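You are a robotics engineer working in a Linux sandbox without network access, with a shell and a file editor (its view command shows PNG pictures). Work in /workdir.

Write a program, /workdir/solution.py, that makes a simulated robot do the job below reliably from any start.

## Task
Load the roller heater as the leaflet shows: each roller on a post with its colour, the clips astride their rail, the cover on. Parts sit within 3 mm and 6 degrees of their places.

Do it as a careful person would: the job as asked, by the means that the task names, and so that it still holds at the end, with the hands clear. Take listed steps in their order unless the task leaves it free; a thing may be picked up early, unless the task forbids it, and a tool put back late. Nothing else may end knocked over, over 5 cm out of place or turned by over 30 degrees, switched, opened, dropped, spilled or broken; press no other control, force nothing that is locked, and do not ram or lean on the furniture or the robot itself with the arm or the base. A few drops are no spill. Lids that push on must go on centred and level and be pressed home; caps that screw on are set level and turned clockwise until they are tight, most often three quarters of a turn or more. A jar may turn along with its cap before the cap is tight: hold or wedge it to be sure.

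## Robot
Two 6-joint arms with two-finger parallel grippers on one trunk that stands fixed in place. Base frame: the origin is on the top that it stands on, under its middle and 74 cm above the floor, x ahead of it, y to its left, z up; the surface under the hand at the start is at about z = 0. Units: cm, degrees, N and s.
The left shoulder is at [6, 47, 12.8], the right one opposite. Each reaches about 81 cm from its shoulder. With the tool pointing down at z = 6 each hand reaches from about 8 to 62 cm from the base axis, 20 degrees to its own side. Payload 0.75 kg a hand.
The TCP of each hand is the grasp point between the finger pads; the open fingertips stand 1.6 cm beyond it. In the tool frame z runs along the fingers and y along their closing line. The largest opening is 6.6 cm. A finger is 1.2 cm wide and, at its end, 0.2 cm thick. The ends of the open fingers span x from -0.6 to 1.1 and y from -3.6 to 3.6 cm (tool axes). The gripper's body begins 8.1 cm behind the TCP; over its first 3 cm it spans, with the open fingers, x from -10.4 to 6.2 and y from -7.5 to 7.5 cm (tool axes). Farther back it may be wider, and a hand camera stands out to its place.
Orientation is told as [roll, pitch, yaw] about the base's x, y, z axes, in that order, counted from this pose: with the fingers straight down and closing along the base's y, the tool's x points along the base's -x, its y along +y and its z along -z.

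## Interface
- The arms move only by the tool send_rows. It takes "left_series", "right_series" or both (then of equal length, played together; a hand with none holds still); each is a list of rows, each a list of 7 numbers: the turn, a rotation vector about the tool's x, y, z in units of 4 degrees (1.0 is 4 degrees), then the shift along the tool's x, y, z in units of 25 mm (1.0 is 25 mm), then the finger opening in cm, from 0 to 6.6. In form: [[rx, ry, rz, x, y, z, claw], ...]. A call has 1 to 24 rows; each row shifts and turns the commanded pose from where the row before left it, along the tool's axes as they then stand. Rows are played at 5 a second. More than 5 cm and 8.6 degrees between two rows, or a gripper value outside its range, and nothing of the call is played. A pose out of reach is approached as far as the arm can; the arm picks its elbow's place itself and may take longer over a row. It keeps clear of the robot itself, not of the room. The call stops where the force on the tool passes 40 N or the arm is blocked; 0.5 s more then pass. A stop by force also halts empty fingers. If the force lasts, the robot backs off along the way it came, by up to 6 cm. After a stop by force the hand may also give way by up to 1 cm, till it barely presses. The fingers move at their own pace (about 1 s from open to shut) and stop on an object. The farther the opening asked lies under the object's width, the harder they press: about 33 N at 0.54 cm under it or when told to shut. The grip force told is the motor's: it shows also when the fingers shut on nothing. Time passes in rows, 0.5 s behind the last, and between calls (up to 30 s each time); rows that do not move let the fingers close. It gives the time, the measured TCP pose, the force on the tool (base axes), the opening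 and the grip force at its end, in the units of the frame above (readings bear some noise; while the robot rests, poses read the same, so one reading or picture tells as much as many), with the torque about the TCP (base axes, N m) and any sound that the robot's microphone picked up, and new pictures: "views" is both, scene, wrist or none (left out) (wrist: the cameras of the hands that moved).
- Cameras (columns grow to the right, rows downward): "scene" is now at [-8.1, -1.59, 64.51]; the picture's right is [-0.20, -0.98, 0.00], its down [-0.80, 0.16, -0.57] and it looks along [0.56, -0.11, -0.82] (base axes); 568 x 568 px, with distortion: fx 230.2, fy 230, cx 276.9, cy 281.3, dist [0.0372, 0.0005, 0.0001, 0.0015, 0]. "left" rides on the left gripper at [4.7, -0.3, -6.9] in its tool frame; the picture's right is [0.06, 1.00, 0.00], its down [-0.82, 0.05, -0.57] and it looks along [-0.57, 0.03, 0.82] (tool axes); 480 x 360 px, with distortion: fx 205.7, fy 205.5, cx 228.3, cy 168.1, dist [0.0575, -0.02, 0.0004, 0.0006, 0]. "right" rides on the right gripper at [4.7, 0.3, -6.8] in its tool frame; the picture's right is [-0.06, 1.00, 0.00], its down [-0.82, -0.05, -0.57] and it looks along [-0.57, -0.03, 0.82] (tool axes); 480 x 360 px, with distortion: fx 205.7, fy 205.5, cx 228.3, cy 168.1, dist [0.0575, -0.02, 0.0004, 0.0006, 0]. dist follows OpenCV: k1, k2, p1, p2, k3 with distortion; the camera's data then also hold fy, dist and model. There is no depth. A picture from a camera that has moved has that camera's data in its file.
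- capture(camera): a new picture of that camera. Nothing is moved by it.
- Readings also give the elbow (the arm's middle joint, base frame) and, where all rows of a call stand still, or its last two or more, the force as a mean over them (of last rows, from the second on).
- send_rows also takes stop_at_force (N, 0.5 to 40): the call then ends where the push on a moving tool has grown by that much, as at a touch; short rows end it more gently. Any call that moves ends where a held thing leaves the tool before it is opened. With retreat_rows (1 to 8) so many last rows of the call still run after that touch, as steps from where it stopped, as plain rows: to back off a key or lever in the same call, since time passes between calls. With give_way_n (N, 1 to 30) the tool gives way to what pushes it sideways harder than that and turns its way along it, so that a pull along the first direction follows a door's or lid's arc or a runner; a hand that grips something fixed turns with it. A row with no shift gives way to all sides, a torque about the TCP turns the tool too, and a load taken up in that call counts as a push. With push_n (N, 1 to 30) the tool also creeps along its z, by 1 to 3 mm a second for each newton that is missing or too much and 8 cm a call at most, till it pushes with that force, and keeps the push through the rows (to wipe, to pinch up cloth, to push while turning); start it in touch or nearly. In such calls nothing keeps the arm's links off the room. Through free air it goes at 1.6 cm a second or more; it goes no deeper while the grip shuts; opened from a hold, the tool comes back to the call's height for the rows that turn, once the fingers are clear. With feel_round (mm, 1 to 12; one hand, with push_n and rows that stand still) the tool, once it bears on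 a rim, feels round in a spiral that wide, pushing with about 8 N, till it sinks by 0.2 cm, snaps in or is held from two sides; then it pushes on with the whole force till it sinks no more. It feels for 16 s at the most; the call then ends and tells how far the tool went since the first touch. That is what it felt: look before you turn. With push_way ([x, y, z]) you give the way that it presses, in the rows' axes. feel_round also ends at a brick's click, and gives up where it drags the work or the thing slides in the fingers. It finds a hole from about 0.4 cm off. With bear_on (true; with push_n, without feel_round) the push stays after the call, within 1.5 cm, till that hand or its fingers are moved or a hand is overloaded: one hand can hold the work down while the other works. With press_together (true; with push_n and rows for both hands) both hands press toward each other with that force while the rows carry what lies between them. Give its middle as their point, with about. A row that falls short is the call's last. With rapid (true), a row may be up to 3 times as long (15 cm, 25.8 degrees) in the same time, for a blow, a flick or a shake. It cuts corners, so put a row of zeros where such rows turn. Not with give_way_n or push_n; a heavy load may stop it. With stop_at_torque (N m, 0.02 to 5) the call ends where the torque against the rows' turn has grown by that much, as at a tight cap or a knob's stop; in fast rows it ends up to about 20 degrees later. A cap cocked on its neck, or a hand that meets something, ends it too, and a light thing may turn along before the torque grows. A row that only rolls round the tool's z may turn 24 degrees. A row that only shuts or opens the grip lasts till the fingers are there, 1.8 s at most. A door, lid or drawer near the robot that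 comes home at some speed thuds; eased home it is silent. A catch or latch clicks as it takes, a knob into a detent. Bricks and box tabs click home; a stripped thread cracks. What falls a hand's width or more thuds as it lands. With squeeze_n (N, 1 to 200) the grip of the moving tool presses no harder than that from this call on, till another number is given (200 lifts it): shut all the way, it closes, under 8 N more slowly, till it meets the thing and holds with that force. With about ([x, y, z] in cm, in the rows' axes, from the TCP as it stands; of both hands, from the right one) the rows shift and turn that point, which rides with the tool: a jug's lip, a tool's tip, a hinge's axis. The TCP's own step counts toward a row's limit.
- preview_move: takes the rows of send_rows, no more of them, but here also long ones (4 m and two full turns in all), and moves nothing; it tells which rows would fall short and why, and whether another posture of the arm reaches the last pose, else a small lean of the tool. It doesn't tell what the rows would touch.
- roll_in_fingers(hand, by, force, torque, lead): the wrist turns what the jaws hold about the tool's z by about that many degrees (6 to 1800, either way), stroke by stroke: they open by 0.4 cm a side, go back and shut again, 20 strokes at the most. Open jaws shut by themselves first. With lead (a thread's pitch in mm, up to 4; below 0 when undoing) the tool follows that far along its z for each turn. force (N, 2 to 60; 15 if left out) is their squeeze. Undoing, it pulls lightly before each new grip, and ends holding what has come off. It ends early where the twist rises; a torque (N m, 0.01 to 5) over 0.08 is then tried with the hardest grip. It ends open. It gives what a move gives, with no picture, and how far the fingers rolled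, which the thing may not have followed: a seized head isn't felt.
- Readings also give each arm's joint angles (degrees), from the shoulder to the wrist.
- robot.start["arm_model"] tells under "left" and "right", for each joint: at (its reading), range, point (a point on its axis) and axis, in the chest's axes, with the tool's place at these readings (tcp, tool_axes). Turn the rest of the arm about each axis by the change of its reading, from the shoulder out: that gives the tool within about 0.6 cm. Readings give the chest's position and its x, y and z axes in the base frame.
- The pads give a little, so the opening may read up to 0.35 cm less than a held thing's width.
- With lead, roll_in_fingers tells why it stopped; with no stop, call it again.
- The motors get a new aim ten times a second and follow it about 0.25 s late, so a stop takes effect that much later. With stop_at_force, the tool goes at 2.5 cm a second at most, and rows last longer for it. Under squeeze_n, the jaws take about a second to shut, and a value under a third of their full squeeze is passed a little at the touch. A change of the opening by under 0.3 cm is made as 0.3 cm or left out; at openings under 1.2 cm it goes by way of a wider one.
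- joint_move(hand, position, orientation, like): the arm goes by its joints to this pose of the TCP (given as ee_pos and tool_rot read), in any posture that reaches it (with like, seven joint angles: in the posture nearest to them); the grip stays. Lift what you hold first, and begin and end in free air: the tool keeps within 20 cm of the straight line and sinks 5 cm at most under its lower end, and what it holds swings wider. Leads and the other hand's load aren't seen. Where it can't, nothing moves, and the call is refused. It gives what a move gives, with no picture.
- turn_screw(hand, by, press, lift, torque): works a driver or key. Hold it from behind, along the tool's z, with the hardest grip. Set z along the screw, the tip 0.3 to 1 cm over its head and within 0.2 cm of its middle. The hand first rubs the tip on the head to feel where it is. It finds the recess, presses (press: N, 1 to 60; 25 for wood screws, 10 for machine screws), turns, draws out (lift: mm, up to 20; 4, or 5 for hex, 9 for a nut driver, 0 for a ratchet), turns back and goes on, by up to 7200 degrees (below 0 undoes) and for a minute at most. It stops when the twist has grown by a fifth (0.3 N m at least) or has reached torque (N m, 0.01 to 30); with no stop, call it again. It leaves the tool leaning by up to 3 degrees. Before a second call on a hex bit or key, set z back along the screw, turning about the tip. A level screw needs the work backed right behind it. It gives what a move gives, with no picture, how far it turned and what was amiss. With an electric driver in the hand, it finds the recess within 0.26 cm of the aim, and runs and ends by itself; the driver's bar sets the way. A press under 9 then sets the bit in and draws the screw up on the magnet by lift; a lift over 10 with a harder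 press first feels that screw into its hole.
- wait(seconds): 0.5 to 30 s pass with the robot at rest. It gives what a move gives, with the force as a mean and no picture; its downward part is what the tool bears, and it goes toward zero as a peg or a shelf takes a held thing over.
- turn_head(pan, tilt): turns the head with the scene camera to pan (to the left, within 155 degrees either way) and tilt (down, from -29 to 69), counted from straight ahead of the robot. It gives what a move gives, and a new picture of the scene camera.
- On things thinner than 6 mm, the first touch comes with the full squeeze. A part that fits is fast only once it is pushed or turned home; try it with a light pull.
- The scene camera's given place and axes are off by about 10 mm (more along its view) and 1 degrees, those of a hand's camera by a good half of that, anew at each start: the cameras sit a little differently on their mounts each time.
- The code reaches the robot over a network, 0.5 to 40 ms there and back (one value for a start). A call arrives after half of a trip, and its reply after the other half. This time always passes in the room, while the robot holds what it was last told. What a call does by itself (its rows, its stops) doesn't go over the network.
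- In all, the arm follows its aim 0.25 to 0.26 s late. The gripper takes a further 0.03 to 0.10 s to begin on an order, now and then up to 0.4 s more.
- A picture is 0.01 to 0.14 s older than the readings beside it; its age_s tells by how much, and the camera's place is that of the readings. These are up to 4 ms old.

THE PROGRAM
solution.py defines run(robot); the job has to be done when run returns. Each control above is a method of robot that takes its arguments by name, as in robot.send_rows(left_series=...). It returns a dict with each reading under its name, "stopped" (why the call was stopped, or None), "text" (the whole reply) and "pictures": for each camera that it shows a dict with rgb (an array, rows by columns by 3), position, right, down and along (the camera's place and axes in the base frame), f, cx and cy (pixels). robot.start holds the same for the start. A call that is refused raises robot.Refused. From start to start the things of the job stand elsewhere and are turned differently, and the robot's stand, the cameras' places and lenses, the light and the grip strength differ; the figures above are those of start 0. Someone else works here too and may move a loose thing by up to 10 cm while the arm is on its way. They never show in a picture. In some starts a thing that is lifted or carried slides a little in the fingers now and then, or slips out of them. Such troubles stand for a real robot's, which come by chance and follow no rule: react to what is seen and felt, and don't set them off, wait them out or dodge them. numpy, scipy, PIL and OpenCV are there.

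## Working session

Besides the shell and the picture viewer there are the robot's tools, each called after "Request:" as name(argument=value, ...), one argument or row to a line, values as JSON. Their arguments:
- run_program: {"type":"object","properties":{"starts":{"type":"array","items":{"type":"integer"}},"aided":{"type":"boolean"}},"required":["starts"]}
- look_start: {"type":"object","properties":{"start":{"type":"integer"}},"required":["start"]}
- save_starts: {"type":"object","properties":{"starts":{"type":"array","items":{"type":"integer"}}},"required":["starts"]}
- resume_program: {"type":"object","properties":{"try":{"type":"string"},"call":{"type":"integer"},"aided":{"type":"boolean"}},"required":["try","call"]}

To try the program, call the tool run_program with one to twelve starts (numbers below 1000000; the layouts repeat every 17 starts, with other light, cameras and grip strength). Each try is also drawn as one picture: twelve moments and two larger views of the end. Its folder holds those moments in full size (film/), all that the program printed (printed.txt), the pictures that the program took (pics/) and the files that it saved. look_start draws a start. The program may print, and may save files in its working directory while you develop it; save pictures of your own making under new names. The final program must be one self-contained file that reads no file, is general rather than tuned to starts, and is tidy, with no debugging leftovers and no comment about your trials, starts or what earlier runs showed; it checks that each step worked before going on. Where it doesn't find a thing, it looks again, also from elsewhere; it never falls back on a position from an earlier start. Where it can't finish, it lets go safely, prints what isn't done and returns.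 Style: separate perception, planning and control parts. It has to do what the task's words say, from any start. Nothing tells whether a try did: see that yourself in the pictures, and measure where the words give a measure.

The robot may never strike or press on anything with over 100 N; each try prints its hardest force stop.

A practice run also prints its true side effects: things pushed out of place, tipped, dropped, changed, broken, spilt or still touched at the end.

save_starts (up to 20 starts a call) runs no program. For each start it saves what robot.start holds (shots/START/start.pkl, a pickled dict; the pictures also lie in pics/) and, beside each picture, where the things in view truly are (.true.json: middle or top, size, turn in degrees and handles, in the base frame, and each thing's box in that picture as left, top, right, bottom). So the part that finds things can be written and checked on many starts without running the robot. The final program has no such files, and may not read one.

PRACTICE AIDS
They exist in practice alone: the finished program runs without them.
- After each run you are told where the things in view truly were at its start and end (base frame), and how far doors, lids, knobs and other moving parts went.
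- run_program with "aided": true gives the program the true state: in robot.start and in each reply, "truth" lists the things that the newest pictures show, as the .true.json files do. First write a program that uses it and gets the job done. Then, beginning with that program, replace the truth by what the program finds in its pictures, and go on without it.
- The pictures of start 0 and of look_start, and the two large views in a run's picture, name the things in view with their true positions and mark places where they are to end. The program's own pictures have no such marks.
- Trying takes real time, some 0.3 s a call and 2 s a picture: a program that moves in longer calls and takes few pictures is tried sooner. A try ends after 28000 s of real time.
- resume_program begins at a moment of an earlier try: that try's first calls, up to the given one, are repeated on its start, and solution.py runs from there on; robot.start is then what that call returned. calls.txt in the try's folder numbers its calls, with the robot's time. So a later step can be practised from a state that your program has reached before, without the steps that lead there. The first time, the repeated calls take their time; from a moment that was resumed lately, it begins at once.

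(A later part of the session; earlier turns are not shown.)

```bash
cd /workdir && cat src/80_arm.py src/90_job.py
```

```text
# =============================================================================
# Control
# =============================================================================

FIRM, SQUEEZE = 26.0, 28.0  # the hardest push and the grip, in newtons


class Setback(Exception):
    """A step did not work; the job takes stock before it goes on."""


def waypoints(start, end):
    """Poses from start to end, each within one row's limits of the one before."""
    change = to_twist(inverse(start) @ end)
    count = int(max(np.degrees(np.linalg.norm(change[:3])) / 8.2, np.linalg.norm(change[3:]) / 4.5)) + 1
    return [start @ from_twist(change * (k + 1) / count) for k in range(count)]


def row(start, end, opening):
    step = to_twist(inverse(start) @ end)
    return np.r_[np.degrees(step[:3]) / 4, step[3:] / 2.5, opening].tolist()


class Arm:
    """Brings one hand to true poses, learning on the way by how much each joint trails its command.

    The bias corrects the sag and the friction that are expected, and is learnt in free air. In
    contact the soft joints serve as springs: thrust is the deflection that gives the push, and
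    strain makes up for the rest of their lag but fades, so that the hand follows a guide.
    For the finest work the other joints are locked, and only the shoulder's lift and the wrist move.
    """

    FINE, COARSE = [1, 3, 4], [0, 2, 5]
    GAIN = np.array([0.7, 0.9, 0.7, 0.7, 0.7, 0.7])
    COMPLIANCE = 32.8 / np.array([80, 250, 250, 45, 45, 10])  # degrees that a joint gives way, per N cm / degree

    def __init__(self, robot, hand):
        self.robot, self.hand, self.opening = robot, hand, FULLY_OPEN
        reading = read_tool_pose(robot.start, hand)
        self.model = HandModel(hand, inverse(reading) @ read_camera_pose(robot.start["pictures"][hand]))
        self.read(robot.start)
        self.goal, self.heading, self.bias, self.drags = self.tool, np.zeros(6), np.zeros((2, 6)), [5.0]
        self.command = forward_kinematics(hand, self.q + self.trail())
        self.unload()

    @property
    def tool(self):
        return self.model.tool(self.q)

    @property
    def load(self):
        """What bears the hand up, beyond the friction that the readings show on the way down."""
        return self.force[2] - np.median(self.drags[-9:])

    def read(self, reply):
        self.reading, self.q = reply, inverse_kinematics(self.hand, read_tool_pose(reply, self.hand))
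        self.width, self.force = reply[self.hand + "_gripper_width"], np.array(reply[self.hand + "_wrist_force"])
        self.posture = list(reply[self.hand + "_joint angles"])

    def unload(self):
        self.thrust, self.strain, self.pushes, self.locked = np.zeros(6), np.zeros(6), [0.0], None

    def lock(self, tool, point):
        """Keep the coarse joints as they are in that pose: their jerks would throw the point aside."""
        self.locked = self.model.joints(within_reach(self.model, tool, apply(tool, point)))
        self.heading[self.COARSE] = 0, 0.4, 0

    def slopes(self, point):
        """How that point of the tool moves with a degree of each joint."""
        return np.array([apply(self.model.tool(self.q + step) - self.tool, point) for step in np.eye(6)])

    def attainable(self, goal, point):
        """The goal, leant about that point of the tool where reach is short or joints are locked."""
        target = apply(goal, point)
        if self.locked is None:
            return within_reach(self.model, goal, target)
        q, slopes = self.locked.copy(), self.slopes(point)[self.FINE]
        for _ in range(4):
            q[self.FINE] += np.linalg.solve(slopes.T, target - apply(self.model.tool(q), point))
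        return self.model.tool(q)

    def trail(self):
        """By how much the joints trail through weight and friction."""
        reach = np.linalg.norm(self.goal[:2, 3] - shoulder(self.hand)[:2])
        sag, friction = self.bias + [[0, 0.25 - 0.035 * reach, -0.6, 0, -0.25, 0],
                                     [0.12, 0.42 + 0.014 * reach, 0.5, 0.1, 0.24, 0.15]]
        return sag + self.heading * friction

    def learn(self, lag):
        self.bias = self.bias + lag / 2 * [np.ones(6), self.heading]

    def play(self, commands, **options):
        """Send commanded poses as rows."""
        path = [self.command]
        for command in commands:
            path += waypoints(path[-1], command)
        for first in range(0, len(path) - 1, 24):
            piece = path[first:first + 25]
            rows = [row(start, end, self.opening) for start, end in zip(piece, piece[1:])]
            reply = self.robot.send_rows(**{self.hand + "_series": rows}, **options)
            self.command = piece[-1]
            self.read(reply)
            if reply["stopped"] or "out of reach" in reply["text"]:
                self.resume_from(reply)
        astray = to_twist(inverse(self.command) @ read_tool_pose(reply, self.hand))
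        if np.linalg.norm(astray[:3]) > np.radians(12) or np.linalg.norm(astray[3:]) > 7:
            self.resume_from(reply)
        return reply

    def resume_from(self, reply):
        self.command, self.goal, self.bias = read_tool_pose(reply, self.hand), self.tool, np.zeros((2, 6))
        self.unload()
        raise Setback(f"the {self.hand} arm stopped short: {reply['stopped'] or 'out of reach'}")

    def set_joints(self, command):
        """Send a nearby commanded pose as a joint move, which holds its aim better than a row. Tells if it went."""
        angles = Rotation.from_matrix(command[:3, :3] @ TOOL_DOWN).as_euler("xyz", degrees=True)
        try:
            reply = self.robot.joint_move(hand=self.hand, position=command[:3, 3].tolist(),
                                          orientation=angles.tolist(), like=self.posture)
        except self.robot.Refused:
            return False
        self.command = command
        self.read(reply)
        if reply["stopped"]:
            self.resume_from(reply)
        return True

    def settle(self):
        """Command the very pose that is read: at the start and after a stop the command is known only roughly."""
        if self.set_joints(read_tool_pose(self.reading, self.hand)):
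            self.goal = self.tool

    def follow(self, goals, point):
        """Move that point of the tool through true poses. Returns the joints' lag."""
        commands, wanted = [], self.q
        for goal in goals:
            self.goal = self.attainable(goal, point)
            last, wanted = wanted, self.model.joints(self.goal)
            self.heading = np.clip(self.heading + 8 * (wanted - last), -1, 1)
            commands.append(forward_kinematics(self.hand, wanted + self.trail() + self.thrust + self.strain))
        if self.locked is None or not self.set_joints(commands[-1]):
            self.play(commands)
        return self.GAIN * (wanted - self.q)

    def miss(self, goal, point):
        """The shift that would bring that point of the tool to where the goal has it."""
        return apply(goal, point) - apply(self.tool, point)

    def travel(self, goal, point=np.zeros(3)):
        """Swing over to a pose that is clear of everything."""
        self.bias = np.zeros((2, 6))
        self.learn(0.5 * self.follow(swing(self.model, self.goal, self.attainable(goal, point)), point))

    def lower(self, goal, point, within=0.15, way_up=Z):
        """Come down on the goal through free air, or until the hand meets something. Returns the height left."""
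        for _ in range(16):
            height = -self.miss(goal, point)[2]
            if height < within:
                break
            step = min(height, max(0.7, 0.55 * (height - 0.5)))
            lag = self.follow([shifted(goal, (height - step) * way_up)], point)
            if self.load > 6:
                break
            self.learn(lag)
            if height + self.miss(goal, point)[2] > 0.45:
                self.drags.append(max(self.force[2], self.drags[0]))
        return -self.miss(goal, point)[2]

    def creep(self, goal, point):
        """Come down the last of the way in short steps, each only while that point is right over its place."""
        for _ in range(14):
            miss = self.miss(goal, point)
            if -miss[2] < 0.12:
                break
            step = 0.35 if np.linalg.norm(miss[:2]) < 0.08 else 0.0
            lag = self.follow([shifted(goal, max(-miss[2] - step, 0) * Z)], point)
            if self.load > 6:
                break
            self.learn(0.7 * lag)

    def press(self, goal, point, force):
        """Go down toward the goal along a guide, until it takes that force. Returns the height left."""
        slopes = self.slopes(point)[:, 2]
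        give = self.COMPLIANCE * slopes
        high, low = (self.model.joints(self.attainable(shifted(goal, rise * Z), point)) for rise in (0.1, 0))
        for _ in range(40):
            height, push = -self.miss(goal, point)[2], self.pushes[-1]
            if height < 0.12 or push > force or push > 15 and np.linalg.norm(self.force) > 36:
                break
            stride = np.interp(push, (2, 7), (0.7, 0.25)) if self.locked is None else 0.25
            target = shifted(goal, max(height - stride, 0) * Z)
            lag = self.follow([target], point)
            short = -self.miss(target, point)[2]
            self.pushes.append(max(push + 1.2 * short / (slopes @ give), 0))
            self.thrust = -self.pushes[-1] * give
            self.strain = 0.7 * self.strain + lag + self.GAIN * 10 * (high - low) * short
        return -self.miss(goal, point)[2]

    def relax(self):
        """Stop pressing or pulling, and stay where the hand has got to, without springing back."""
        self.goal, self.heading = self.tool, 0.6 * self.heading
        self.unload()
        self.follow([self.goal], np.zeros(3))

    def rock_up(self, goal, point, axis):
        """Work a tight part up toward the goal by rocking it about that point. Returns the height left.

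        A plain pull would lift the light thing that the part sits on. Near the goal the pull is
        eased, so that the hand gets there only once that thing no longer hangs on the part.
        """
        rolls = [Rotation.from_rotvec(np.radians(4.4) * way * axis).as_matrix() for way in 4 * (1, 1, 0, -1, -1, 0)]
        pull = 0.9
        for _ in range(24):
            height = self.miss(goal, point)[2]
            if height < 0:
                break
            pulled = shifted(goal, min(pull - height, 0.45) * Z)
            self.follow([turned_about(pulled, R, apply(pulled, point)) for R in rolls], point)
            left = self.miss(goal, point)[2]
            self.strain += self.GAIN * (self.model.joints(shifted(goal, -left * Z)) - self.q)
            pull = np.clip(pull + 0.2 - (height - left), 0.6, 1.8)
        self.relax()
        return self.miss(goal, point)[2]

    def rise(self, height, point=np.zeros(3)):
        """Go straight up, gently at first, until that point of the tool is at the height."""
        start = self.goal
        self.unload()
        for _ in range(3):
            low = apply(self.tool, point)[2]
            if low > height - 0.5:
                return
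            heights = np.r_[low + 0.1, low + 0.35, np.linspace(low, height, int((height - low) / 1.2) + 2)[1:]]
            self.learn(self.follow([shifted(start, rise * Z) for rise in heights - apply(start, point)[2]], point))

    def set_fingers(self, opening):
        self.opening = min(opening, FULLY_OPEN)
        self.play([self.command] * 2, squeeze_n=SQUEEZE)

    def picture(self):
        return self.play([self.command], views="wrist")["pictures"][self.hand]

    def look(self):
        picture = self.picture()
        return self.model.view(picture, self.q, self.width)


FINGERTIP = np.array([0.3, 0.0, 1.75])
MOST_REPAIRS = 7  # how often a part that doesn't sit home is set right
DECK_POINTS = np.array(list(itertools.product(np.arange(-13, 13.1, 0.5), np.arange(-7, 7.1, 0.5), [DECK_TOP])))


class Scout:
    """Moves the cameras about to find the heater and the parts, one hand over the table at a time."""

    def __init__(self, robot, table):
        self.robot, self.table, self.out = robot, table, set(HANDS)
        self.arms = {hand: Arm(robot, hand) for hand in HANDS}
        self.models = {hand: arm.model for hand, arm in self.arms.items()}
        self.calibrated, self.heater_lost = False, False

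    def park(self, hand):
        arm = self.arms[hand]
        arm.rise(CARRY, FINGERTIP)
        arm.travel(tool_pose((24, 45 * SIDE[hand], 26)))
        self.out.discard(hand)

    def park_both(self):
        for hand in sorted(self.out):
            self.park(hand)

    def take_turn(self, hand):
        for other in self.out - {hand}:
            self.park(other)
        self.out.add(hand)
        return self.arms[hand]

    def look(self, arm):
        view = arm.look()
        if self.calibrated:
            self.table.bare += wood_votes(view, CELLS)
        return view

    def look_from(self, hand, tool):
        arm = self.take_turn(hand)
        arm.opening = FULLY_OPEN
        arm.travel(tool)
        return self.look(arm)

    # ---- The heater ----

    def locate_heater(self):
        """Find the heater with the head's camera, the hands out of the way."""
        self.park_both()
        for pan, tilt in ((0, 58), (-20, 52), (20, 52), (0, 45)):
            picture = self.robot.turn_head(pan=pan, tilt=tilt)["pictures"]["scene"]
            fit = find_heater(View(picture, read_camera_pose(picture), SCENE_DOUBT), self.table.loaded)
            if fit:
                self.table.heater = on_table(fit.pose)
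                return
        raise Setback("the heater is not to be seen")

    def regain_heater(self):
        """Find the heater with the head's camera, then closely with that of an empty hand."""
        self.locate_heater()
        table = self.table
        for hand in (hand for hand in HANDS if not table.hold or hand != table.hold.hand):
            for tool in heater_vantages(self.models[hand], table.heater, 3):
                fit = find_heater(self.look_from(hand, tool), table.loaded, table.heater, 5, 15)
                if fit:
                    table.heater, self.heater_lost = on_table(fit.pose), False
                    return
        raise Setback("the hands' cameras did not find the heater")

    def calibrate(self):
        """Learn where the cameras sit and how far the joints' readings are off, from views of the heater."""
        table, sightings = self.table, []
        self.locate_heater()
        for hand, arm in self.arms.items():
            arm.model.reset()
            arm.goal = arm.tool
            arm.settle()
            if not arm.model.fit_mount(self.robot.start["pictures"][hand], self.robot.start[hand + "_gripper_width"]):
                arm.model.fit_mount(arm.picture(), arm.width)
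        for hand in HANDS:
            for tool in heater_vantages(self.models[hand], table.heater, 6):
                fit = find_heater_askew(self.look_from(hand, tool), table.loaded, table.heater)
< truncated lines 329-473 >
...ol in side_stations(self.models, self.table, move.slot, move.hand):
            sighting = self.sight_seated(self.look_from(hand, tool), move)
            if sighting:
                return [sighting]
        return []


class Job:
    """Moves the parts one by one, and takes stock after every step.

    unchecked   the move whose part may be on its seat but has not been seen there yet
    felt        how high over its seat that part was felt to stop
    tamped      whether that part has been pressed on from above
    attempt     the tool pose that the present step is meant to reach
    faults      what is amiss with parts that could not be set right, by slot
    nudges      how far along the rail, away from the camera, a clip's aim is moved after failed tries, by slot
    """

    def __init__(self, robot):
        self.table, self.troubles = Table(), (Setback, robot.Refused, ValueError)
        self.scout = Scout(robot, self.table)
        self.planner = Planner(self.scout.models, self.table)
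        self.unchecked, self.felt, self.tamped, self.attempt = None, None, False, None
        self.repairs, self.faults, self.nudges = Counter(), {}, Counter()

    # ---- Picking ----

    def grip(self, arm, kind, grasp, place):
        """Come down on a part and close the fingers on it."""
        if arm.lower(place @ grasp.tool, grasp.pinch, way_up=way_up(place @ grasp.tool)) > 0.6:
            raise Setback(f"the fingers did not get down to the {kind.name}")
        arm.set_fingers(0.0)
        if abs(arm.width - grasp.width) > 0.4:
            raise Setback(f"the fingers missed the {kind.name}")
        self.table.hold, self.table.lost = Hold(kind, arm.hand, grasp, place), None

    def lift(self, arm, hold):
        place = arm.tool @ hold.place
        arm.rise(aloft(hold.kind, place)[2, 3], hold.foot)

    def pick(self, arm, move):
        part, grasp, kind = move.part, move.grasp, move.part.kind
        tool = self.attempt = part.place @ move.pick_turn @ grasp.tool
        over = kind.span(part.place)[1] + 1.0 - apply(tool, FINGERTIP)[2]
        rise = max(CARRY + 1 - apply(tool, FINGERTIP)[2], over + 2)
        arm.opening = min(grasp.width + PICK_MARGIN, FULLY_OPEN)
        if tilt_of(tool) > 150:
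            arm.travel(roomy(arm.hand, drawn_back(tool, rise)), grasp.pinch)
            self.scout.sight_part(arm, part, 2.0, 12)
        hover = shifted(part.place @ move.pick_turn @ grasp.tool, over * way_up(tool))
        arm.travel(shifted(hover, (rise - over) * Z), grasp.pinch)
        arm.lower(hover, grasp.pinch, within=0.4)
        self.scout.sight_part(arm, part, 1.2, 0)
        self.table.lose(kind, part.place)
        self.grip(arm, kind, grasp, part.place @ move.pick_turn)
        if kind is CLIP and self.table.on_heater(part.middle):
            self.draw_off(arm, self.table.hold)
        else:
            self.lift(arm, self.table.hold)

    # ---- Placing ----

    def let_go(self, arm, margin):
        self.table.hold = None
        arm.set_fingers(arm.width + margin)
        arm.rise(max(CARRY + 1, apply(arm.tool, FINGERTIP)[2] + 4.5), FINGERTIP)

    def put_down(self, arm, hold, place):
        """Put the held part down on the table."""
        self.attempt = place @ hold.grasp.tool
        arm.travel(aloft(hold.kind, place) @ hold.grasp.tool, hold.foot)
        recognised = self.scout.sight_hold(arm, hold) is not None
        arm.lower(shifted(place, 0.6 * Z) @ hold.grasp.tool, hold.foot)
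        height = arm.press(shifted(place, -0.6 * Z) @ hold.grasp.tool, hold.foot, 4) - 0.6
        arm.relax()
        if height > (0.45 if recognised and place is not hold.origin else 1.0):
            self.table.rule_out(place[:3, 3])
            raise Setback(f"something is in the way where the {hold.kind.name} is to be put down")
        self.table.note(Part(hold.kind, arm.tool @ hold.place))
        self.let_go(arm, PICK_MARGIN)

    def aim(self, arm, hold, place):
        """Look at the held part and at the heater. Returns the tool's pose with the part in that place."""
        view = self.scout.sight_hold(arm, hold)
        if not view:
            raise Setback(f"the {hold.kind.name} is not in the hand as it should be")
        if hold.kind is COVER:
            view.unveil(apply(self.table.heater, DECK_POINTS))
        return self.scout.sight_heater(view, self.table.loaded) @ place @ hold.grasp.tool

    def come_over(self, arm, hold, place):
        """Bring the held part down to a look's distance over its post, rail or deck. Returns the aim from there."""
        home = self.aim(arm, hold, place)
        if hold.kind is CLIP:
            arm.lock(shifted(home, 1.3 * Z), hold.foot)
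        arm.lower(shifted(home, (hold.kind.entry + 1.1) * Z), hold.foot, within=0.4)
        return self.aim(arm, hold, place)

    def touch_down(self, arm, hold, home):
        """Go down the rest of the way. A clip stays where its teeth first meet the rail, so it needs the most care."""
        if hold.kind is CLIP:
            arm.lock(arm.tool, hold.foot)
            arm.creep(shifted(home, (CLIP.entry - 0.25) * Z), hold.foot)
        else:
            for height in (0.6, 0.25):
                arm.lower(shifted(home, (hold.kind.entry + height) * Z), hold.foot, within=0.25)

    def enter(self, arm, hold, place):
        """Bring the held part from above onto its post, rail or deck. Returns the tool's pose with the part home."""
        kind = hold.kind
        for _ in range(4):
            home = self.come_over(arm, hold, place)
            if np.linalg.norm(arm.miss(home, hold.foot)[:2]) < 0.3:
                self.touch_down(arm, hold, home)
                if self.press_to(arm, home, max(kind.entry - 0.9, 0.1), kind.resistance) < 0.35:
                    return home
                arm.relax()
            arm.rise(place[2, 3] + kind.entry + 3, hold.foot)
        raise Setback(f"the {kind.name} does not go into its place")

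    def press_to(self, arm, home, height, force):
        """Press the held part down to that height over its seat. Returns the height left."""
        return arm.press(shifted(home, height * Z), self.table.hold.foot, min(force, FIRM))

    def press_home(self, arm, hold, home, extra):
        """Press the held part down until it takes that much more force than it took to slide, and let go."""
        if hold.kind is CLIP:  # it slides in the fingers until their tips bear on its shoulders
            home = shifted(home, (CLIP_SHOULDER - apply(hold.grasp.tool, [TIP_NEAR, TIP_FAR])[:, 2].min()) * Z)
        self.press_to(arm, home, 0.12, FIRM)
        pressed = self.press_to(arm, home, -0.8, max(arm.pushes) + extra) - 0.8
        arm.relax()
        self.felt = min(pressed, -arm.miss(home, hold.foot)[2])
        self.let_go(arm, RELEASE_MARGIN)

    def seat(self, arm, hold, move):
        seat = self.table.heater @ move.place
        self.attempt = seat @ hold.grasp.tool
        arm.travel(aloft(hold.kind, seat) @ hold.grasp.tool, hold.foot)
        self.unchecked, self.felt, self.tamped = move, None, False
        aside = overshoot(move.grasp) + self.nudges[move.slot] if hold.kind is CLIP else 0.0
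        self.press_home(arm, hold, self.enter(arm, hold, move.place @ upright(0, aside)), hold.kind.press)

    def draw_off(self, arm, hold):
        """Take the held clip off the rail again: once its teeth stand on a divider, no push brings it home.

        That swivels it in the fingers, so it has to be put down and gripped anew before it goes back on.
        """
        start, self.felt = arm.tool, None
        hold.held_by(hold.grasp._replace(makeshift=True))
        clear = shifted(start, (DECK_TOP + CLIP.entry + 0.8 - apply(start, hold.foot)[2]) * Z)
        if arm.rock_up(clear, hold.foot, self.table.heater[:3, 0]) > 0.2:
            arm.press(start, hold.foot, 6)
            arm.relax()
            raise Setback("the clip does not come off its rail")
        self.unchecked = None
        self.lift(arm, hold)

    def check_seated(self, move):
        """See that the part that was put in last sits home, and set it right if it doesn't."""
        table, kind, sighting = self.table, move.part.kind, self.scout.sight_from_above(move)
        if not sighting:
            self.unchecked = None
            table.lose(kind, table.heater @ move.place)
            raise Setback(f"the {kind.name} is not on its seat")
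        sits = merged(kind, [sighting, *(self.scout.sight_from_aside(move) if kind is CLIP else [])], self.felt)
        self.faults.pop(move.slot, None)
        height = max(sits[2, 3], (self.felt or 0) - 0.12)
        proud = kind.proud / 2 if kind is CLIP and not self.tamped else kind.proud  # in doubt, a tamp does no harm
        if height > proud or tilt_of(sits) > kind.lean:
            self.faults[move.slot] = f"is {height:.1f} cm high and tilted by {tilt_of(sits):.0f} degrees"
        if move.slot not in self.faults or self.repairs[move.slot] == MOST_REPAIRS:
            table.loaded, self.unchecked = table.loaded | {move.slot}, None
        else:
            self.repairs[move.slot] += 1
            self.repair(move, sits)

    def tamp(self, arm, place, grasp):
        """Press a clip home with the fingertips between its wings: beside it they may have met a roller."""
        tool = place @ grasp.tool
        tool = shifted(tool, apply(place, CLIP_BACK * Z) - apply(tool, FINGERTIP))
        self.felt, self.tamped = None, True
        arm.set_fingers(0.1)
        arm.lower(shifted(tool, 0.4 * Z), FINGERTIP)
        arm.press(shifted(tool, -0.9 * Z), FINGERTIP, FIRM)
        arm.relax()
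        arm.rise(CARRY + 1, FINGERTIP)

    def repair(self, move, sits):
        """Press a roller, or a clip that is past the dividers, home; else take the part off, to put it on anew."""
        table, kind, arm = self.table, move.part.kind, self.scout.take_turn(move.hand)
        if kind is COVER:
            table.loose, self.unchecked = [Part(kind, table.heater @ move.place @ sits)], None
            return
        off = upright(*apply(sits, kind.shape.middle) - kind.shape.middle)
        arm.opening = move.grasp.width + RELEASE_MARGIN
        arm.travel(shifted(table.heater @ move.place @ off @ move.grasp.tool, 5.5 * Z), move.grasp.pinch)
        heater = self.scout.glimpse_heater(self.scout.look(arm), table.loaded | {move.slot}, table.heater)
        table.heater, seat = on_table(heater), heater @ move.place
        if kind is CLIP and not self.tamped and sits[2, 3] < 0.42 and tilt_of(sits) < kind.lean:
            self.tamp(arm, seat @ off, move.grasp)
            return
        self.grip(arm, kind, move.grasp, seat @ off)
        if kind is CLIP:
            self.draw_off(arm, table.hold)
            self.nudges[move.slot] -= np.clip(2 * (sits[1, 3] - 0.06), -0.07, 0.07)
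        else:
            self.press_home(arm, table.hold, seat @ move.grasp.tool, 2 * kind.press)

    # ---- The whole job ----

    def engaged(self, arm, hold):
        """Whether the held part is on its post or rail already."""
        if not self.unchecked:
            return False
        x, y, z = apply(inverse(self.table.heater @ self.unchecked.place) @ arm.tool, hold.foot)
        return np.hypot(x, y) < 1.0 and z < hold.kind.entry - 0.55

    def recover(self):
        """Find out whether a hand still holds its part, and bring the hands up to where they can move freely."""
        for hand in sorted(self.scout.out):
            arm, hold = self.scout.arms[hand], self.table.hold
            if hold and hold.hand == hand:
                arm.set_fingers(0.0)
                if arm.width < 0.4:
                    self.table.lose(hold.kind, arm.tool @ hold.place, 15)
                elif not self.engaged(arm, hold):
                    self.unchecked = None
                    self.lift(arm, hold)
                    arm.settle()
                    continue
            if arm.opening == 0:
                self.let_go(arm, RELEASE_MARGIN)
            arm.rise(CARRY + 1, FINGERTIP)
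            arm.settle()

    def move_a_part(self):
        """Pick up the next part, or place the one that is held."""
        table, move = self.table, self.planner.next_move()
        if not move and not table.hold:
            self.scout.survey_anew()
            raise Setback("no hand can bring the next part to its place")
        arm = self.scout.take_turn(move.hand if move else table.hold.hand)
        if not table.hold:
            self.pick(arm, move)
        elif move and move.slot is not None:
            self.seat(arm, table.hold, move)
        else:
            self.put_down(arm, table.hold, move.place if move else table.hold.origin)

    def advance(self):
        """Take the next step."""
        table, scout = self.table, self.scout
        if not scout.calibrated:
            scout.calibrate()
        elif scout.heater_lost:
            scout.regain_heater()
        elif self.unchecked:
            self.check_seated(self.unchecked)
        elif not table.hold and table.missing() and (table.lost or not table.candidates()):
            scout.survey()
            if not table.candidates():
                raise Setback("not found: " + ", ".join(kind.name for kind in table.missing()))
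        else:
            self.move_a_part()

    def work(self):
        """Take steps until the heater is loaded or the steps lead nowhere."""
        setbacks, steps, shaken = Counter(), 0, False
        while self.table.open_slots() and steps < 50 and max(setbacks.values(), default=0) < 5:
            done, steps, self.attempt = len(self.table.loaded), steps + 1, None
            try:
                if shaken:
                    self.recover()
                    shaken = False
                self.advance()
            except self.troubles as setback:
                print(setback)
                setbacks[str(setback)] += 1
                self.table.mishaps += [] if self.attempt is None else [self.attempt]
                shaken = True
            if len(self.table.loaded) > done:
                setbacks, steps = Counter(), 0

    def wind_up(self):
        """Put down what is still held, take the hands clear, and tell what isn't done."""
        for _ in range(4):
            try:
                self.recover()
                hold = self.table.hold
                if hold:
                    self.put_down(self.scout.take_turn(hold.hand), hold, self.planner.refuge(hold))
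                self.scout.park_both()
                break
            except self.troubles as setback:
                print(setback)
        for kind, count in self.table.needed().items():
            print(f"not done: {count} x {kind.name} not in place")
        for slot, fault in self.faults.items():
            print(f"not done: a {SLOTS[slot][0].name} {fault}")


def run(robot):
    job = Job(robot)
    try:
        job.work()
    finally:
        job.wind_up()
```

```bash
cd /workdir && cat src/45_search.py src/50_find.py src/55_calib.py
```

```text
def grid(radius, step):
    """Level shifts within a disc."""
    ticks = np.arange(-(radius // step), radius // step + 1) * step
    x, y = np.meshgrid(ticks, ticks)
    inside = np.hypot(x, y) <= radius + 1e-6
    return np.c_[x[inside], y[inside], 0 * x[inside]]


def match(view, shape, T, shifts, stuffs, others=()):
    """How well the shape's patches of these stuffs agree with the view, at each shift from T.

    Where one of the other things shows the same stuff, the view tells nothing.
    """
    eye = apply(inverse(T), view.eye)
    toward = unit(shape.middle - eye)
    across = unit(np.cross(toward, [0.6, 0.8, 0.01]))
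    ticks = np.linspace(-shape.radius, shape.radius, 25)
    through = shape.middle + np.stack(np.meshgrid(ticks, ticks), -1).reshape(-1, 2) @ [across, np.cross(toward, across)]
    depth, seen = shape.cast(eye, through)
    points = np.where((seen != NOTHING)[:, None], eye + unit(through - eye) * depth[:, None], through)
    solid = ((seen != NOTHING) & (seen != CLEAR)).reshape(25, 25).astype(np.uint8)
    near = cv2.dilate(solid, np.ones((5, 5))).ravel() > 0
    for other, place in others:
        near &= ~np.isin(other.cast(apply(inverse(place), view.eye), apply(inverse(place) @ T, through))[1], stuffs)
    if not near.any():
        return np.zeros(len(shifts))
    points, seen = points[near], seen[near]
    pixels = view.project(apply(T, points) + shifts[:, None])
    open_to_view = ~view.hidden(pixels)
    weight = open_to_view / np.maximum(open_to_view.sum(1, keepdims=True), 1)
    score = 0
    for stuff in stuffs:
        value, wanted = view.sample(view.map_of(stuff), pixels), (seen == stuff).astype(float)
        mean, share = (weight * value).sum(1), weight @ wanted
        variances = ((weight * value ** 2).sum(1) - mean ** 2 + 0.005) * (share - share ** 2 + 0.002)
        score = score + ((weight * value) @ wanted - mean * share) / np.sqrt(variances)
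    return score / len(stuffs) * np.sqrt(ramp(open_to_view.mean(1), 0.0, 0.6))


def best_shifts(view, shape, starts, shifts, stuffs, count):
    """The best few (score, pose), trying each of the starting poses at each of the shifts."""
    best = []
    for T in starts:
        score = match(view, shape, T, shifts, stuffs)
        best.append((score.max(), shifted(T, shifts[score.argmax()])))
    return sorted(best, key=lambda entry: -entry[0])[:count]


def search(view, shape, starts, radius, step, stuffs, count=1):
    return best_shifts(view, shape, starts, grid(radius, step), stuffs, count)


def turned(T, angles):
    """The pose turned about the vertical through its origin, by each of the angles."""
    return [pose(turn(2, angle) @ T[:3, :3], T[:3, 3]) for angle in angles]


FOOT = 0.5  # about the height at which a loose part stands, on a tray or on the table


def spots(view, stuff, height, radius, ring=None, length=0.0, least=0.3, count=12):
    """Where at that height a disc or a bar of the stuff shows, with none of it in a ring round it."""
    step = 0.2
    x, y = np.meshgrid(np.arange(0, 66, step), np.arange(-70, 70, step))
    pixels = view.project(np.stack([x, y, np.full_like(x, height)], -1))
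    value = view.sample(view.map_of(stuff), pixels) * ~view.hidden(pixels)
    offsets = np.stack(np.meshgrid(*2 * [np.arange(-30, 31) * step]), -1)
    yaws, scores = np.arange(0, 180, 15 if length else 180), []
    for yaw in yaws:
        along, across = np.moveaxis(np.abs(offsets @ turn(2, yaw)[:2, :2]), -1, 0)
        distance = np.hypot(np.maximum(along - length / 2, 0), across)
        kernel = (distance <= radius) / (distance <= radius).sum()
        if ring:
            band = (distance >= ring[0]) & (distance <= ring[1])
            kernel = kernel - 1.3 * band / band.sum()
        scores.append(cv2.filter2D(value, -1, kernel))
    score, found = np.max(scores, 0), []
    while len(found) < count and score.max() > least:
        cell = np.unravel_index(score.argmax(), score.shape)
        found.append((x[cell], y[cell], yaws[np.argmax([each[cell] for each in scores])]))
        score[np.hypot(x - x[cell], y - y[cell]) < 1.8 + length] = 0
    return found


def fit_heater(view, loaded, guess, doubt=spread((0.05, 0.05, 0.3), (0.1, 0.1, 0.03)), reaches=(8, 5, 4, 3)):
    fit = Fit(view, heater_shape(loaded), guess, doubt, reaches)
    return fit if fit.good(10, 0.6) else None


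def find_heater(view, loaded, near=None, radius=32.0, swing=180):
    """Search for the heater round a pose, or on the whole table."""
    shape, stuffs = heater_shape(loaded), (DARK, PURPLE, PINK, GREEN)
    starts = turned(upright(30, 0) if near is None else near, np.arange(-swing, swing, 10) + 5)
    rough = search(view, shape, starts, radius, min(2.0, radius / 5), stuffs, count=4)
    fine = [search(view, shape, turned(T, (-6, -3, 0, 3, 6)), 2.0, 0.4, stuffs)[0] for _, T in rough]
    for score, T in sorted(fine, key=lambda entry: -entry[0])[:2]:
        fit = fit_heater(view, loaded, T, spread((0.05, 0.05, 3), (1, 1, 0.03)), (12, 9, 6, 4, 3, 2.5))
        if score > 0.2 and fit and fit.support >= 70:
            return fit
    return None


def find_heater_askew(view, loaded, near):
    """Search for the heater in a view whose camera may point some degrees away from where it is read to."""
    for axis, angle in ((0, 0), *itertools.product((0, 1), (-7, 7))):
        tipped = copy.copy(view)
        tipped.camera = turned_about(view.camera, turn(axis, angle), view.eye)
        fit = find_heater(tipped, loaded, near, 7, 15)
        if fit:
            return fit
    return None


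def part_doubt(kind, shift, tilt, swing):
    return spread((tilt, tilt, 0.001 if kind.round else swing), shift)


def scored_fit(view, kind, guess, doubt, reaches, others):
    fit = Fit(view, kind.shape, guess, doubt, reaches, others)
    fit.score = match(view, kind.shape, fit.pose, np.zeros((1, 3)), [kind.stuff], others)[0]
    return fit


def fit_part(view, kind, guess, shift=0.3, tilt=0.3, swing=3.0, reaches=(6, 4, 3, 2.5), others=()):
    """Fit a part that should be within about that shift, tilt and turn of the guess."""
    fit = scored_fit(view, kind, guess, part_doubt(kind, shift, tilt, swing), reaches, others)
    return fit if fit.good(25, 0.4) and fit.score > 0.4 else None


def merit(fit):
    return fit.score + fit.share if fit else 0.0


def best_of(fits):
    return max(filter(None, fits), key=merit, default=None)


def find_near(view, kind, guess, radius, swing, others):
    step = 4 if kind is COVER else 12
    starts = [guess] if kind.round else turned(guess, np.arange(-(swing // step), swing // step + 1) * step)
    apart_from_others = view.without(kind.stuff, others)
    rough = search(apart_from_others, kind.shape, starts, radius, max(0.15, radius / 12), [kind.stuff], 3)
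    tilt = 0.3 if tilt_of(guess) < 1 else 3
    return best_of(fit_part(view, kind, T, tilt=tilt, swing=6, others=others) for score, T in rough if score > 0.35)


def find_part(view, kind, guess, radius, swing=0, others=()):
    """Search for a part within a radius and a turn of the guess. A clip is tried crosswise too: it looks much alike."""
    fit = find_near(view, kind, guess, radius, swing, others)
    crosswise = kind is CLIP and find_near(view, kind, guess @ upright(0, 0, 0, 90), radius, max(swing, 24), others)
    return crosswise if merit(crosswise) > merit(fit) + 0.1 else fit


def find_seated(view, kind, seat, others):
    """A part on its seat, or some way up its post or rail."""
    play = 0.25 if kind is COVER else 0.1
    return best_of(fit_part(view, kind, shifted(seat, rise * Z), (play, play, 0.3), 0.6 * kind.lean, 2, others=others)
                   for rise in np.arange(0, kind.entry + 0.3, 0.5))


def merged(kind, sightings, felt):
    """How a part sits on its seat, from sightings (pose, eye) and from the height at which it was felt to stop.

    A sighting tells little of how far off the part is, since blur changes its size.
    """
    middles = np.array([apply(T, kind.shape.middle) for T, _ in sightings])
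    rays = unit(middles - [eye for _, eye in sightings])
    along = rays[:, :, None] * rays[:, None]
    across, about = np.eye(3) - 0.99 * along, along + 0.15 * np.eye(3)
    if felt is not None:
        across, middles = np.r_[across, [np.diag(0.02 * Z)]], np.r_[middles, [kind.shape.middle + felt * Z]]
    middle, spin = (np.linalg.solve(weights.sum(0), np.einsum("kij,kj->i", weights, values))
                    for weights, values in ((across, middles), (about, [to_twist(T)[:3] for T, _ in sightings])))
    R = Rotation.from_rotvec(spin).as_matrix()
    return pose(R, middle - R @ kind.shape.middle)


def find_held(view, kind, tool, grasp, others):
    """A part between the fingers, which may have slid or swivelled there. A clip can also cant on its flared wings."""
    def fit_at(T):
        return fit_part(view, kind, T, 0.25, 2.5, 2.5, (8, 6, 4, 3, 2.5), others)

    fit = fit_at(tool @ inverse(grasp.tool))
    if fit and fit.score > 0.55 and fit.share > 0.6 and not (kind.round and grasp.makeshift):
        return fit
    slides = grid(1.5, 0.25)[:, :2] @ tool[:3, [0, 2]].T
    angles = [0] if kind.round and is_lengthwise(grasp) else range(-48, 49, 6)
    swivelled = [tool @ turned_about(inverse(grasp.tool), turn(1, angle) @ turn(0, cant), grasp.pinch)
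                 for angle, cant in itertools.product(angles, (-12, 0, 12) if kind is CLIP else [0])]
    return best_of([fit, *(fit_at(T) for _, T in best_shifts(view, kind.shape, swivelled, slides, [kind.stuff], 6))])


def handle_spots(view, foot):
    return spots(view, MAROON, foot + COVER_TOP + 1.3, 0.7, (2.2, 3.0), 5.6, 0.5, 3)


def find_standing(view, kind):
    """The poses of all parts of a kind that stand on the table or on a tray, and how doubtful each is."""
    if kind.round:
        size, radius, swing = kind.blocks[0, 2], 0.4, 0
        places = spots(view, kind.stuff, FOOT + ROLLER_HEIGHT, 0.42 * size, (0.62 * size, 0.92 * size), least=0.2)
    elif kind is CLIP:
        places, radius, swing = spots(view, YELLOW, FOOT + 2.2, 1.1, least=0.5), 1.0, 48
    else:
        places, radius, swing = handle_spots(view, FOOT), 1.5, 12
    found = []
    for x, y, yaw in places:
        fit = find_part(view, kind, upright(x, y, FOOT, yaw), radius, swing)
        if fit and fit.score > 0.55 and fit.share > 0.5 and -1.6 < fit.pose[2, 3] - FOOT < 1.0:
            middle = apply(fit.pose, kind.shape.middle)
            x, y, _ = view.unproject(view.project(middle), FOOT + kind.shape.middle[2])
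            found.append((upright(x, y, FOOT, yaw_of(fit.pose)), np.trace(fit.covariance[3:, 3:])))
    return found


def find_stains(view, kind, floor):
    """Points at which a part may lie, any way up, on a floor of that height."""
    height = floor + kind.shows_at
    places = handle_spots(view, floor) if kind is COVER else spots(view, kind.stuff, height, 0.7, least=0.55)
    return [np.array([x, y, height]) for x, y, _ in places]


def top_evidence(view, kind, place):
    """How plainly a roller shows a tinted disc, not a dark bore, within the white rim where this pose has its top."""
    evidence, ring = 0.0, kind.blocks[0, 2] * np.array([turn(2, angle)[:, 0] for angle in range(0, 360, 20)])
    for height, out in ((0, -1), (ROLLER_HEIGHT, 1)):
        pixels = view.project(apply(place, np.array([0.2 * ring, 0.75 * ring]) + height * Z))
        middle, rim = np.log(np.median(view.sample(view.rgb, pixels), 1) + 5)
        tinted = ramp((middle - rim) @ TINTS[kind.stuff], 0.08, 0.15)
        hollow = (1 - tinted) * ramp((rim - middle).mean(), 0.5, 0.9)
        facing = out * place[:3, 2] @ unit(view.eye - apply(place, height * Z))
        evidence += out * (tinted - hollow) * ramp(facing, 0.12, 0.4) * (1 - view.hidden(pixels).mean())
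    return evidence


def right_way_up(views, kind, place, needed):
    """The pose, turned end over end if it is a roller's and the views give that much evidence for it."""
    if kind.round and sum(top_evidence(view, kind, place) for view in views) < -needed:
        return place @ pose(turn(0, 180), ROLLER_HEIGHT * Z)
    return place


def triangulate(views, stuff, near):
    """The middle of the patch of that stuff that the views share round a point."""
    points = near + grid(4.0, 0.25) + np.arange(max(0.8 - near[2], -6), 8, 0.25)[:, None, None] * Z
    votes = np.zeros(points.shape[:2])
    for view in views:
        patches = np.where(view.blind > 0, 0.3, view.map_of(stuff)).astype(np.float32)
        votes = votes + view.sample(cv2.GaussianBlur(patches, (0, 0), 4), view.project(points))
    return points[votes >= 0.9 * votes.max()].mean(0) if votes.max() > 0.45 * len(views) else None


def attitudes(kind):
    """Rotations that cover all ways that a part may lie."""
    count = np.arange(160 if kind.round else 110)
    tilts = np.degrees(np.arccos(1 - 2 * count / count[-1]))
    return [turn(2, 137.5 * k) @ turn(1, tilt) @ turn(2, spin) for k, tilt in zip(count, tilts)
            for spin in range(0, 180, 180 if kind.round else 20) if kind.rests or tilt < 50]


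def fit_jointly(views, kind, guess, others):
    """Fit a part to several views at once. Returns how well it agrees with them, and its pose."""
    carry = adjoint(pose(p=kind.shape.middle))
    loose = carry @ part_doubt(kind, 0.4, 6, 6) @ carry.T
    for reach in (8, 8, 6, 5, 4, 3):
        fits = [Fit(view, kind.shape, guess, loose, [reach], others) for view in views]
        weights = [np.linalg.inv(fit.covariance + spread(0.3, 0.08)) for fit in fits]
        pull = sum(weight @ to_twist(inverse(guess) @ fit.pose) for weight, fit in zip(weights, fits))
        guess = guess @ from_twist(np.linalg.solve(sum(weights), pull))
    fits = [scored_fit(view, kind, guess, spread(0.3, 0.05), [3], others) for view in views]
    return np.average([merit(fit) for fit in fits], weights=[fit.expected + 1 for fit in fits]) / 2, guess


def find_fallen(views, kind, near, others):
    """The pose of a part that lies any way round a point, from several views, or None."""
    middle = triangulate(views, kind.stuff, near)
    if middle is None:
        return None
    guesses, shifts = [pose(R, middle - R @ kind.shape.middle) for R in attitudes(kind)], grid(0.6, 0.3)
    guesses.sort(key=lambda T: -sum(match(view, kind.shape, T, shifts, [kind.stuff]).max() for view in views))
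    for _ in range(2):
        agreement, place = max((fit_jointly(views, kind, T, others) for T in guesses[:16]), key=lambda entry: entry[0])
        guesses = [turned_about(place, place[:3, :3] @ R @ place[:3, :3].T, apply(place, kind.shape.middle))
                   for R in (turn(0, 0), turn(0, 180), turn(2, 90))]
    sunk = max(-kind.span(place)[0], 0)
    return shifted(right_way_up(views, kind, place, 0), sunk * Z) if agreement > 0.6 and sunk < 1.5 else None


def wood_votes(view, points):
    """Votes for and against bare wood at these points. Those against count less, since things hide the table."""
    pixels = view.project(points)
    hue, saturation, value = np.moveaxis(cv2.cvtColor(view.sample(view.rgb, pixels), cv2.COLOR_RGB2HSV), -1, 0)
    return np.where((hue > 15) & (hue < 58) & (saturation > 0.21) & (value > 60), 1.0, -0.5) * ~view.hidden(pixels)


# ---- Calibration ------------------------------------------------------------

OFFSET_DOUBT = np.array([1.2, 1.2, 1.2, 4.0, 4.0, 4.0])
SLACK_DOUBT = np.r_[np.radians([0.3] * 3), [0.1] * 3]
CAMERA_DOUBT = spread(0.25, 0.1)
UNCALIBRATED_DOUBT = spread(4.0, 1.2)
SCENE_DOUBT = spread(1.0, (0.7, 0.7, 1.2))


class HandModel:
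    """Where a hand and its camera truly are, given the joints' readings."""

    def __init__(self, hand, mount):
        self.hand, self.mount = hand, mount
        self.reset()

    def reset(self):
        self.offsets, self.slack, self.doubt = np.zeros(6), np.eye(4), UNCALIBRATED_DOUBT

    def tool(self, q):
        return forward_kinematics(self.hand, q + self.offsets) @ self.slack

    def joints(self, tool):
        return inverse_kinematics(self.hand, tool @ inverse(self.slack)) - self.offsets

    def view(self, picture, q, opening):
        tool = self.tool(q)
        view = View(picture, tool @ self.mount, self.doubt)
        for side in (-1, 1):
            view.mask(apply(tool, finger_outline(side, opening)))
        return view

    def fit_mount(self, picture, opening):
        """Find the camera's place on the hand from the fingers' outline. Tells whether it did."""
        view, shape = View(picture, self.mount, spread(0.4, (0.35, 0.35, 0.6))), finger_shape(opening)
        points, normals, _ = shape.outline(view.eye)
        shifts = np.array(list(itertools.product(np.arange(-1.7, 1.71, 0.13), repeat=3)))[:, None]
        dark = cv2.GaussianBlur(ramp(view.rgb.max(2), 100, 50), (0, 0), 1.5)
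        inside, outside = (view.sample(dark, view.project(shifts + points[::2] + k * normals[::2]))
                           for k in (-0.1, 0.1))
        guess = pose(p=shifts[(inside - outside).mean(1).argmax(), 0])
        fit = Fit(view, shape, guess, spread(0.01, 0.05), (8, 5, 3, 2.5))
        if fit.good(70, 0.7):
            self.mount = inverse(fit.pose) @ self.mount
        return fit.good(70, 0.7)


def calibrate(models, sightings, heater):
    """Fit the joints' offsets to sightings (hand, readings, fit) of the heater.

    Returns the heater's pose and how badly each sighting disagrees, in standard deviations.
    """
    seen, scales = [], []
    for _, _, fit in sightings:
        seen.append(inverse(fit.view.camera) @ fit.pose)
        carry = adjoint(inverse(seen[-1]))
        covariance = np.linalg.inv(fit.information + 1e-3 * np.eye(6)) + carry @ CAMERA_DOUBT @ carry.T
        scales.append(np.linalg.inv(np.linalg.cholesky(covariance)))

    def misses(x):
        for hand, values in zip(HANDS, x[3:].reshape(2, 12)):
            models[hand].offsets, models[hand].slack = values[:6] * OFFSET_DOUBT, from_twist(values[6:] * SLACK_DOUBT)
        place = upright(x[0], x[1], 0, x[2])
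        rows = [scale @ to_twist(inverse(models[hand].tool(q) @ models[hand].mount @ T) @ place)
                for (hand, q, _), T, scale in zip(sightings, seen, scales)]
        return np.concatenate([*rows, x[3:]])

    x = least_squares(misses, np.r_[heater[:2, 3], yaw_of(heater), np.zeros(24)], max_nfev=12).x
    return upright(x[0], x[1], 0, x[2]), np.linalg.norm(misses(x)[:-24].reshape(-1, 6), axis=1)
```

```bash
cd /workdir && sed -n 66,232p src/90_job.py; grep -n "View(" src/*.py
```

```text
        raise Setback("the hands' cameras did not find the heater")

    def calibrate(self):
        """Learn where the cameras sit and how far the joints' readings are off, from views of the heater."""
        table, sightings = self.table, []
        self.locate_heater()
        for hand, arm in self.arms.items():
            arm.model.reset()
            arm.goal = arm.tool
            arm.settle()
            if not arm.model.fit_mount(self.robot.start["pictures"][hand], self.robot.start[hand + "_gripper_width"]):
                arm.model.fit_mount(arm.picture(), arm.width)
        for hand in HANDS:
            for tool in heater_vantages(self.models[hand], table.heater, 6):
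                fit = find_heater_askew(self.look_from(hand, tool), table.loaded, table.heater)
                if fit:
                    sightings.append((hand, self.arms[hand].q, fit))
        if min(sum(hand == sighting[0] for sighting in sightings) for hand in HANDS) < 4:
            raise Setback("the hands' cameras did not find the heater")
        table.heater, misses = calibrate(self.models, sightings, table.heater)
        for arm in self.arms.values():
            arm.goal, arm.model.doubt = arm.tool, CAMERA_DOUBT
        if misses.max() > 5:
            raise Setback("the views of the heater disagree")
        self.calibrated = True

    def sight_heater(self, view, loaded):
        """Make sure that the heater still is where it was. Returns its pose as this view has it."""
        table, was = self.table, self.table.heater
        fit = fit_heater(view, loaded, was) or find_heater(view, loaded, was, 12, 35)
        if not fit:
            self.heater_lost = True
            raise Setback("the heater is not where it was")
        table.heater = on_table(fit.pose)
        if apart(table.heater, was) > 1.5:
            raise Setback("the heater has moved")
        return fit.pose

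    def glimpse_heater(self, view, loaded, otherwise):
        """The heater's pose as a close view has it, or the given one if the view shows too little of it."""
        fit = fit_heater(view, loaded, self.table.heater) or find_heater(view, loaded, self.table.heater, 2, 5)
        return fit.pose if fit else otherwise

    # ---- The parts ----

    def note_standing(self, view):
        table = self.table
        for kind in table.missing():
            for place, doubt in find_standing(view.without(kind.stuff, table.things()), kind):
                if not table.on_heater(place[:3, 3]):
                    table.note(Part(kind, place, doubt))

    def examine(self, kind, point):
        """Look from several sides for a part that lies any way up near a point. Returns the views."""
        views = [self.look_from(hand, tool) for hand, tool in stations_round(self.models, point)]
        things = self.table.things(self.table.loose)
        place = find_fallen([view.without(kind.stuff, things) for view in views], kind, point, things)
        if place is not None:
            self.table.note(Part(kind, place))
        for view in views:
            self.note_standing(view)
        return views

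    def best_lead(self, views, examined):
        """The (kind, point) at which most views show a missing part's colour that nothing known explains."""
        table, leads = self.table, []
        for kind, view in itertools.product(table.missing(), views):
            view = view.without(kind.stuff, table.things(table.loose))
            leads += [(kind, point) for floor in (FOOT, AMONG_POSTS) for point in find_stains(view, kind, floor)
                      if table.on_heater(point) == (floor == AMONG_POSTS)
                      and all(np.linalg.norm(point - other) > 2.5 for other in examined)]
        return max(leads, key=lambda lead: sum(np.linalg.norm(lead[1] - point) < 3 for _, point in leads), default=None)

    def survey(self):
        """Look over the table, first where a part was lost, until every part that is still needed is known."""
        table, examined = self.table, []
        lost, table.lost = table.lost, None
        views = self.examine(*lost) if lost else []
        for stations in ([], *survey_rounds(self.models)):
            for hand, tool in stations:
                if table.missing():
                    views.append(self.look_from(hand, tool))
                    self.note_standing(views[-1])
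            for _ in range(3):
                lead = self.best_lead(views[-8:], examined)
                if lead:
                    examined.append(lead[1])
                    self.examine(*lead)

    def survey_anew(self):
        """Forget the loose parts and look at all of the table, which also shows more of where it is bare."""
        self.table.loose = []
        for stations in itertools.islice(survey_rounds(self.models), 2):
            for hand, tool in stations:
                self.note_standing(self.look_from(hand, tool))
        self.survey()

    def sight_part(self, arm, part, radius, swing):
        """Look at a loose part again and make sure that it still is where it was."""
        view, was = self.look(arm), part.place
        fit = find_part(view, part.kind, was, radius, swing, self.table.things())
        if not fit:
            self.table.lose(part.kind, was)
            self.note_standing(view)
            raise Setback(f"a {part.kind.name} is not where it was")
        part.seen_at(right_way_up([view], part.kind, fit.pose, 0.6))
        change = inverse(was) @ part.place
        if apart(part.place, was) > 1.0 or change[2, 2] < 0.9 or not part.kind.round and abs(change[0, 0]) < 0.8:
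            if fit.score < 0.85:  # a fallen part can look much like a standing one from one side
                self.table.lose(part.kind, part.place)
            raise Setback(f"a {part.kind.name} has moved")

    def sight_hold(self, arm, hold):
        """Look at the part in the hand. Returns the view with that part masked, or None if it isn't recognised."""
        view, was, kind = self.look(arm), hold.grasp, hold.kind
        if arm.width < 0.4:
            raise Setback(f"the {kind.name} has slipped out of the hand")
        fit = find_held(view, kind, arm.tool, was, self.table.things())
        if not fit or abs(arm.width - was.width) > 0.4:
            hold.held_by(was._replace(makeshift=True))
            return None
        hold.held_by(was._replace(tool=inverse(fit.pose) @ arm.tool))
        if differ(hold.grasp.tool, was.tool, 0.8, 8):
            raise Setback(f"the {kind.name} has shifted in the hand")
        view.mask(apply(fit.pose, kind.shape.points[kind.shape.stuff != CLEAR]), convex=True)
        return view

    def sight_seated(self, view, move, heater=None):
        """The part's pose and the camera's place in the frame of its seat, or None if it isn't to be seen there.

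        The heater's pose serves where the view doesn't show the heater well.
        """
        table, kind = self.table, move.part.kind
        if kind is not COVER:
            heater = self.glimpse_heater(view, table.loaded | {move.slot}, heater)
        if heater is None:
            return None
        seat = heater @ move.place
        fit = find_seated(view, kind, seat, [(heater_shape(table.loaded), heater)])
        return fit and (inverse(seat) @ fit.pose, apply(inverse(seat), view.eye))

    def sight_from_above(self, move):
        """Look at a seat from where the hand has let go of its part, or else from along the fingers' line."""
        table, arm = self.table, self.take_turn(move.hand)
        tool = table.heater @ move.place @ move.grasp.tool
        if apart(arm.tool, tool) < 2 and arm.opening > move.grasp.width:
            sighting = self.sight_seated(self.look(arm), move, table.heater)
            if sighting:
                return sighting
        arm.opening = move.grasp.width + RELEASE_MARGIN
        arm.travel(drawn_back(tool, 7.5), move.grasp.pinch)
        view = self.look(arm)
        sighting = self.sight_seated(view, move, table.heater)
        if not sighting and move.part.kind is not COVER:
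            self.sight_heater(view, table.loaded)
        return sighting

    def sight_from_aside(self, move):
        """Look across the rail, from where a clip's height and lean show best."""
        for hand, tool in side_stations(self.models, self.table, move.slot, move.hand):
            sighting = self.sight_seated(self.look_from(hand, tool), move)
            if sighting:
                return [sighting]
        return []


class Job:
src/55_calib.py:28:        view = View(picture, tool @ self.mount, self.doubt)
src/55_calib.py:35:        view, shape = View(picture, self.mount, spread(0.4, (0.35, 0.35, 0.6))), finger_shape(opening)
src/90_job.py:50:            fit = find_heater(View(picture, read_camera_pose(picture), SCENE_DOUBT), self.table.loaded)
```

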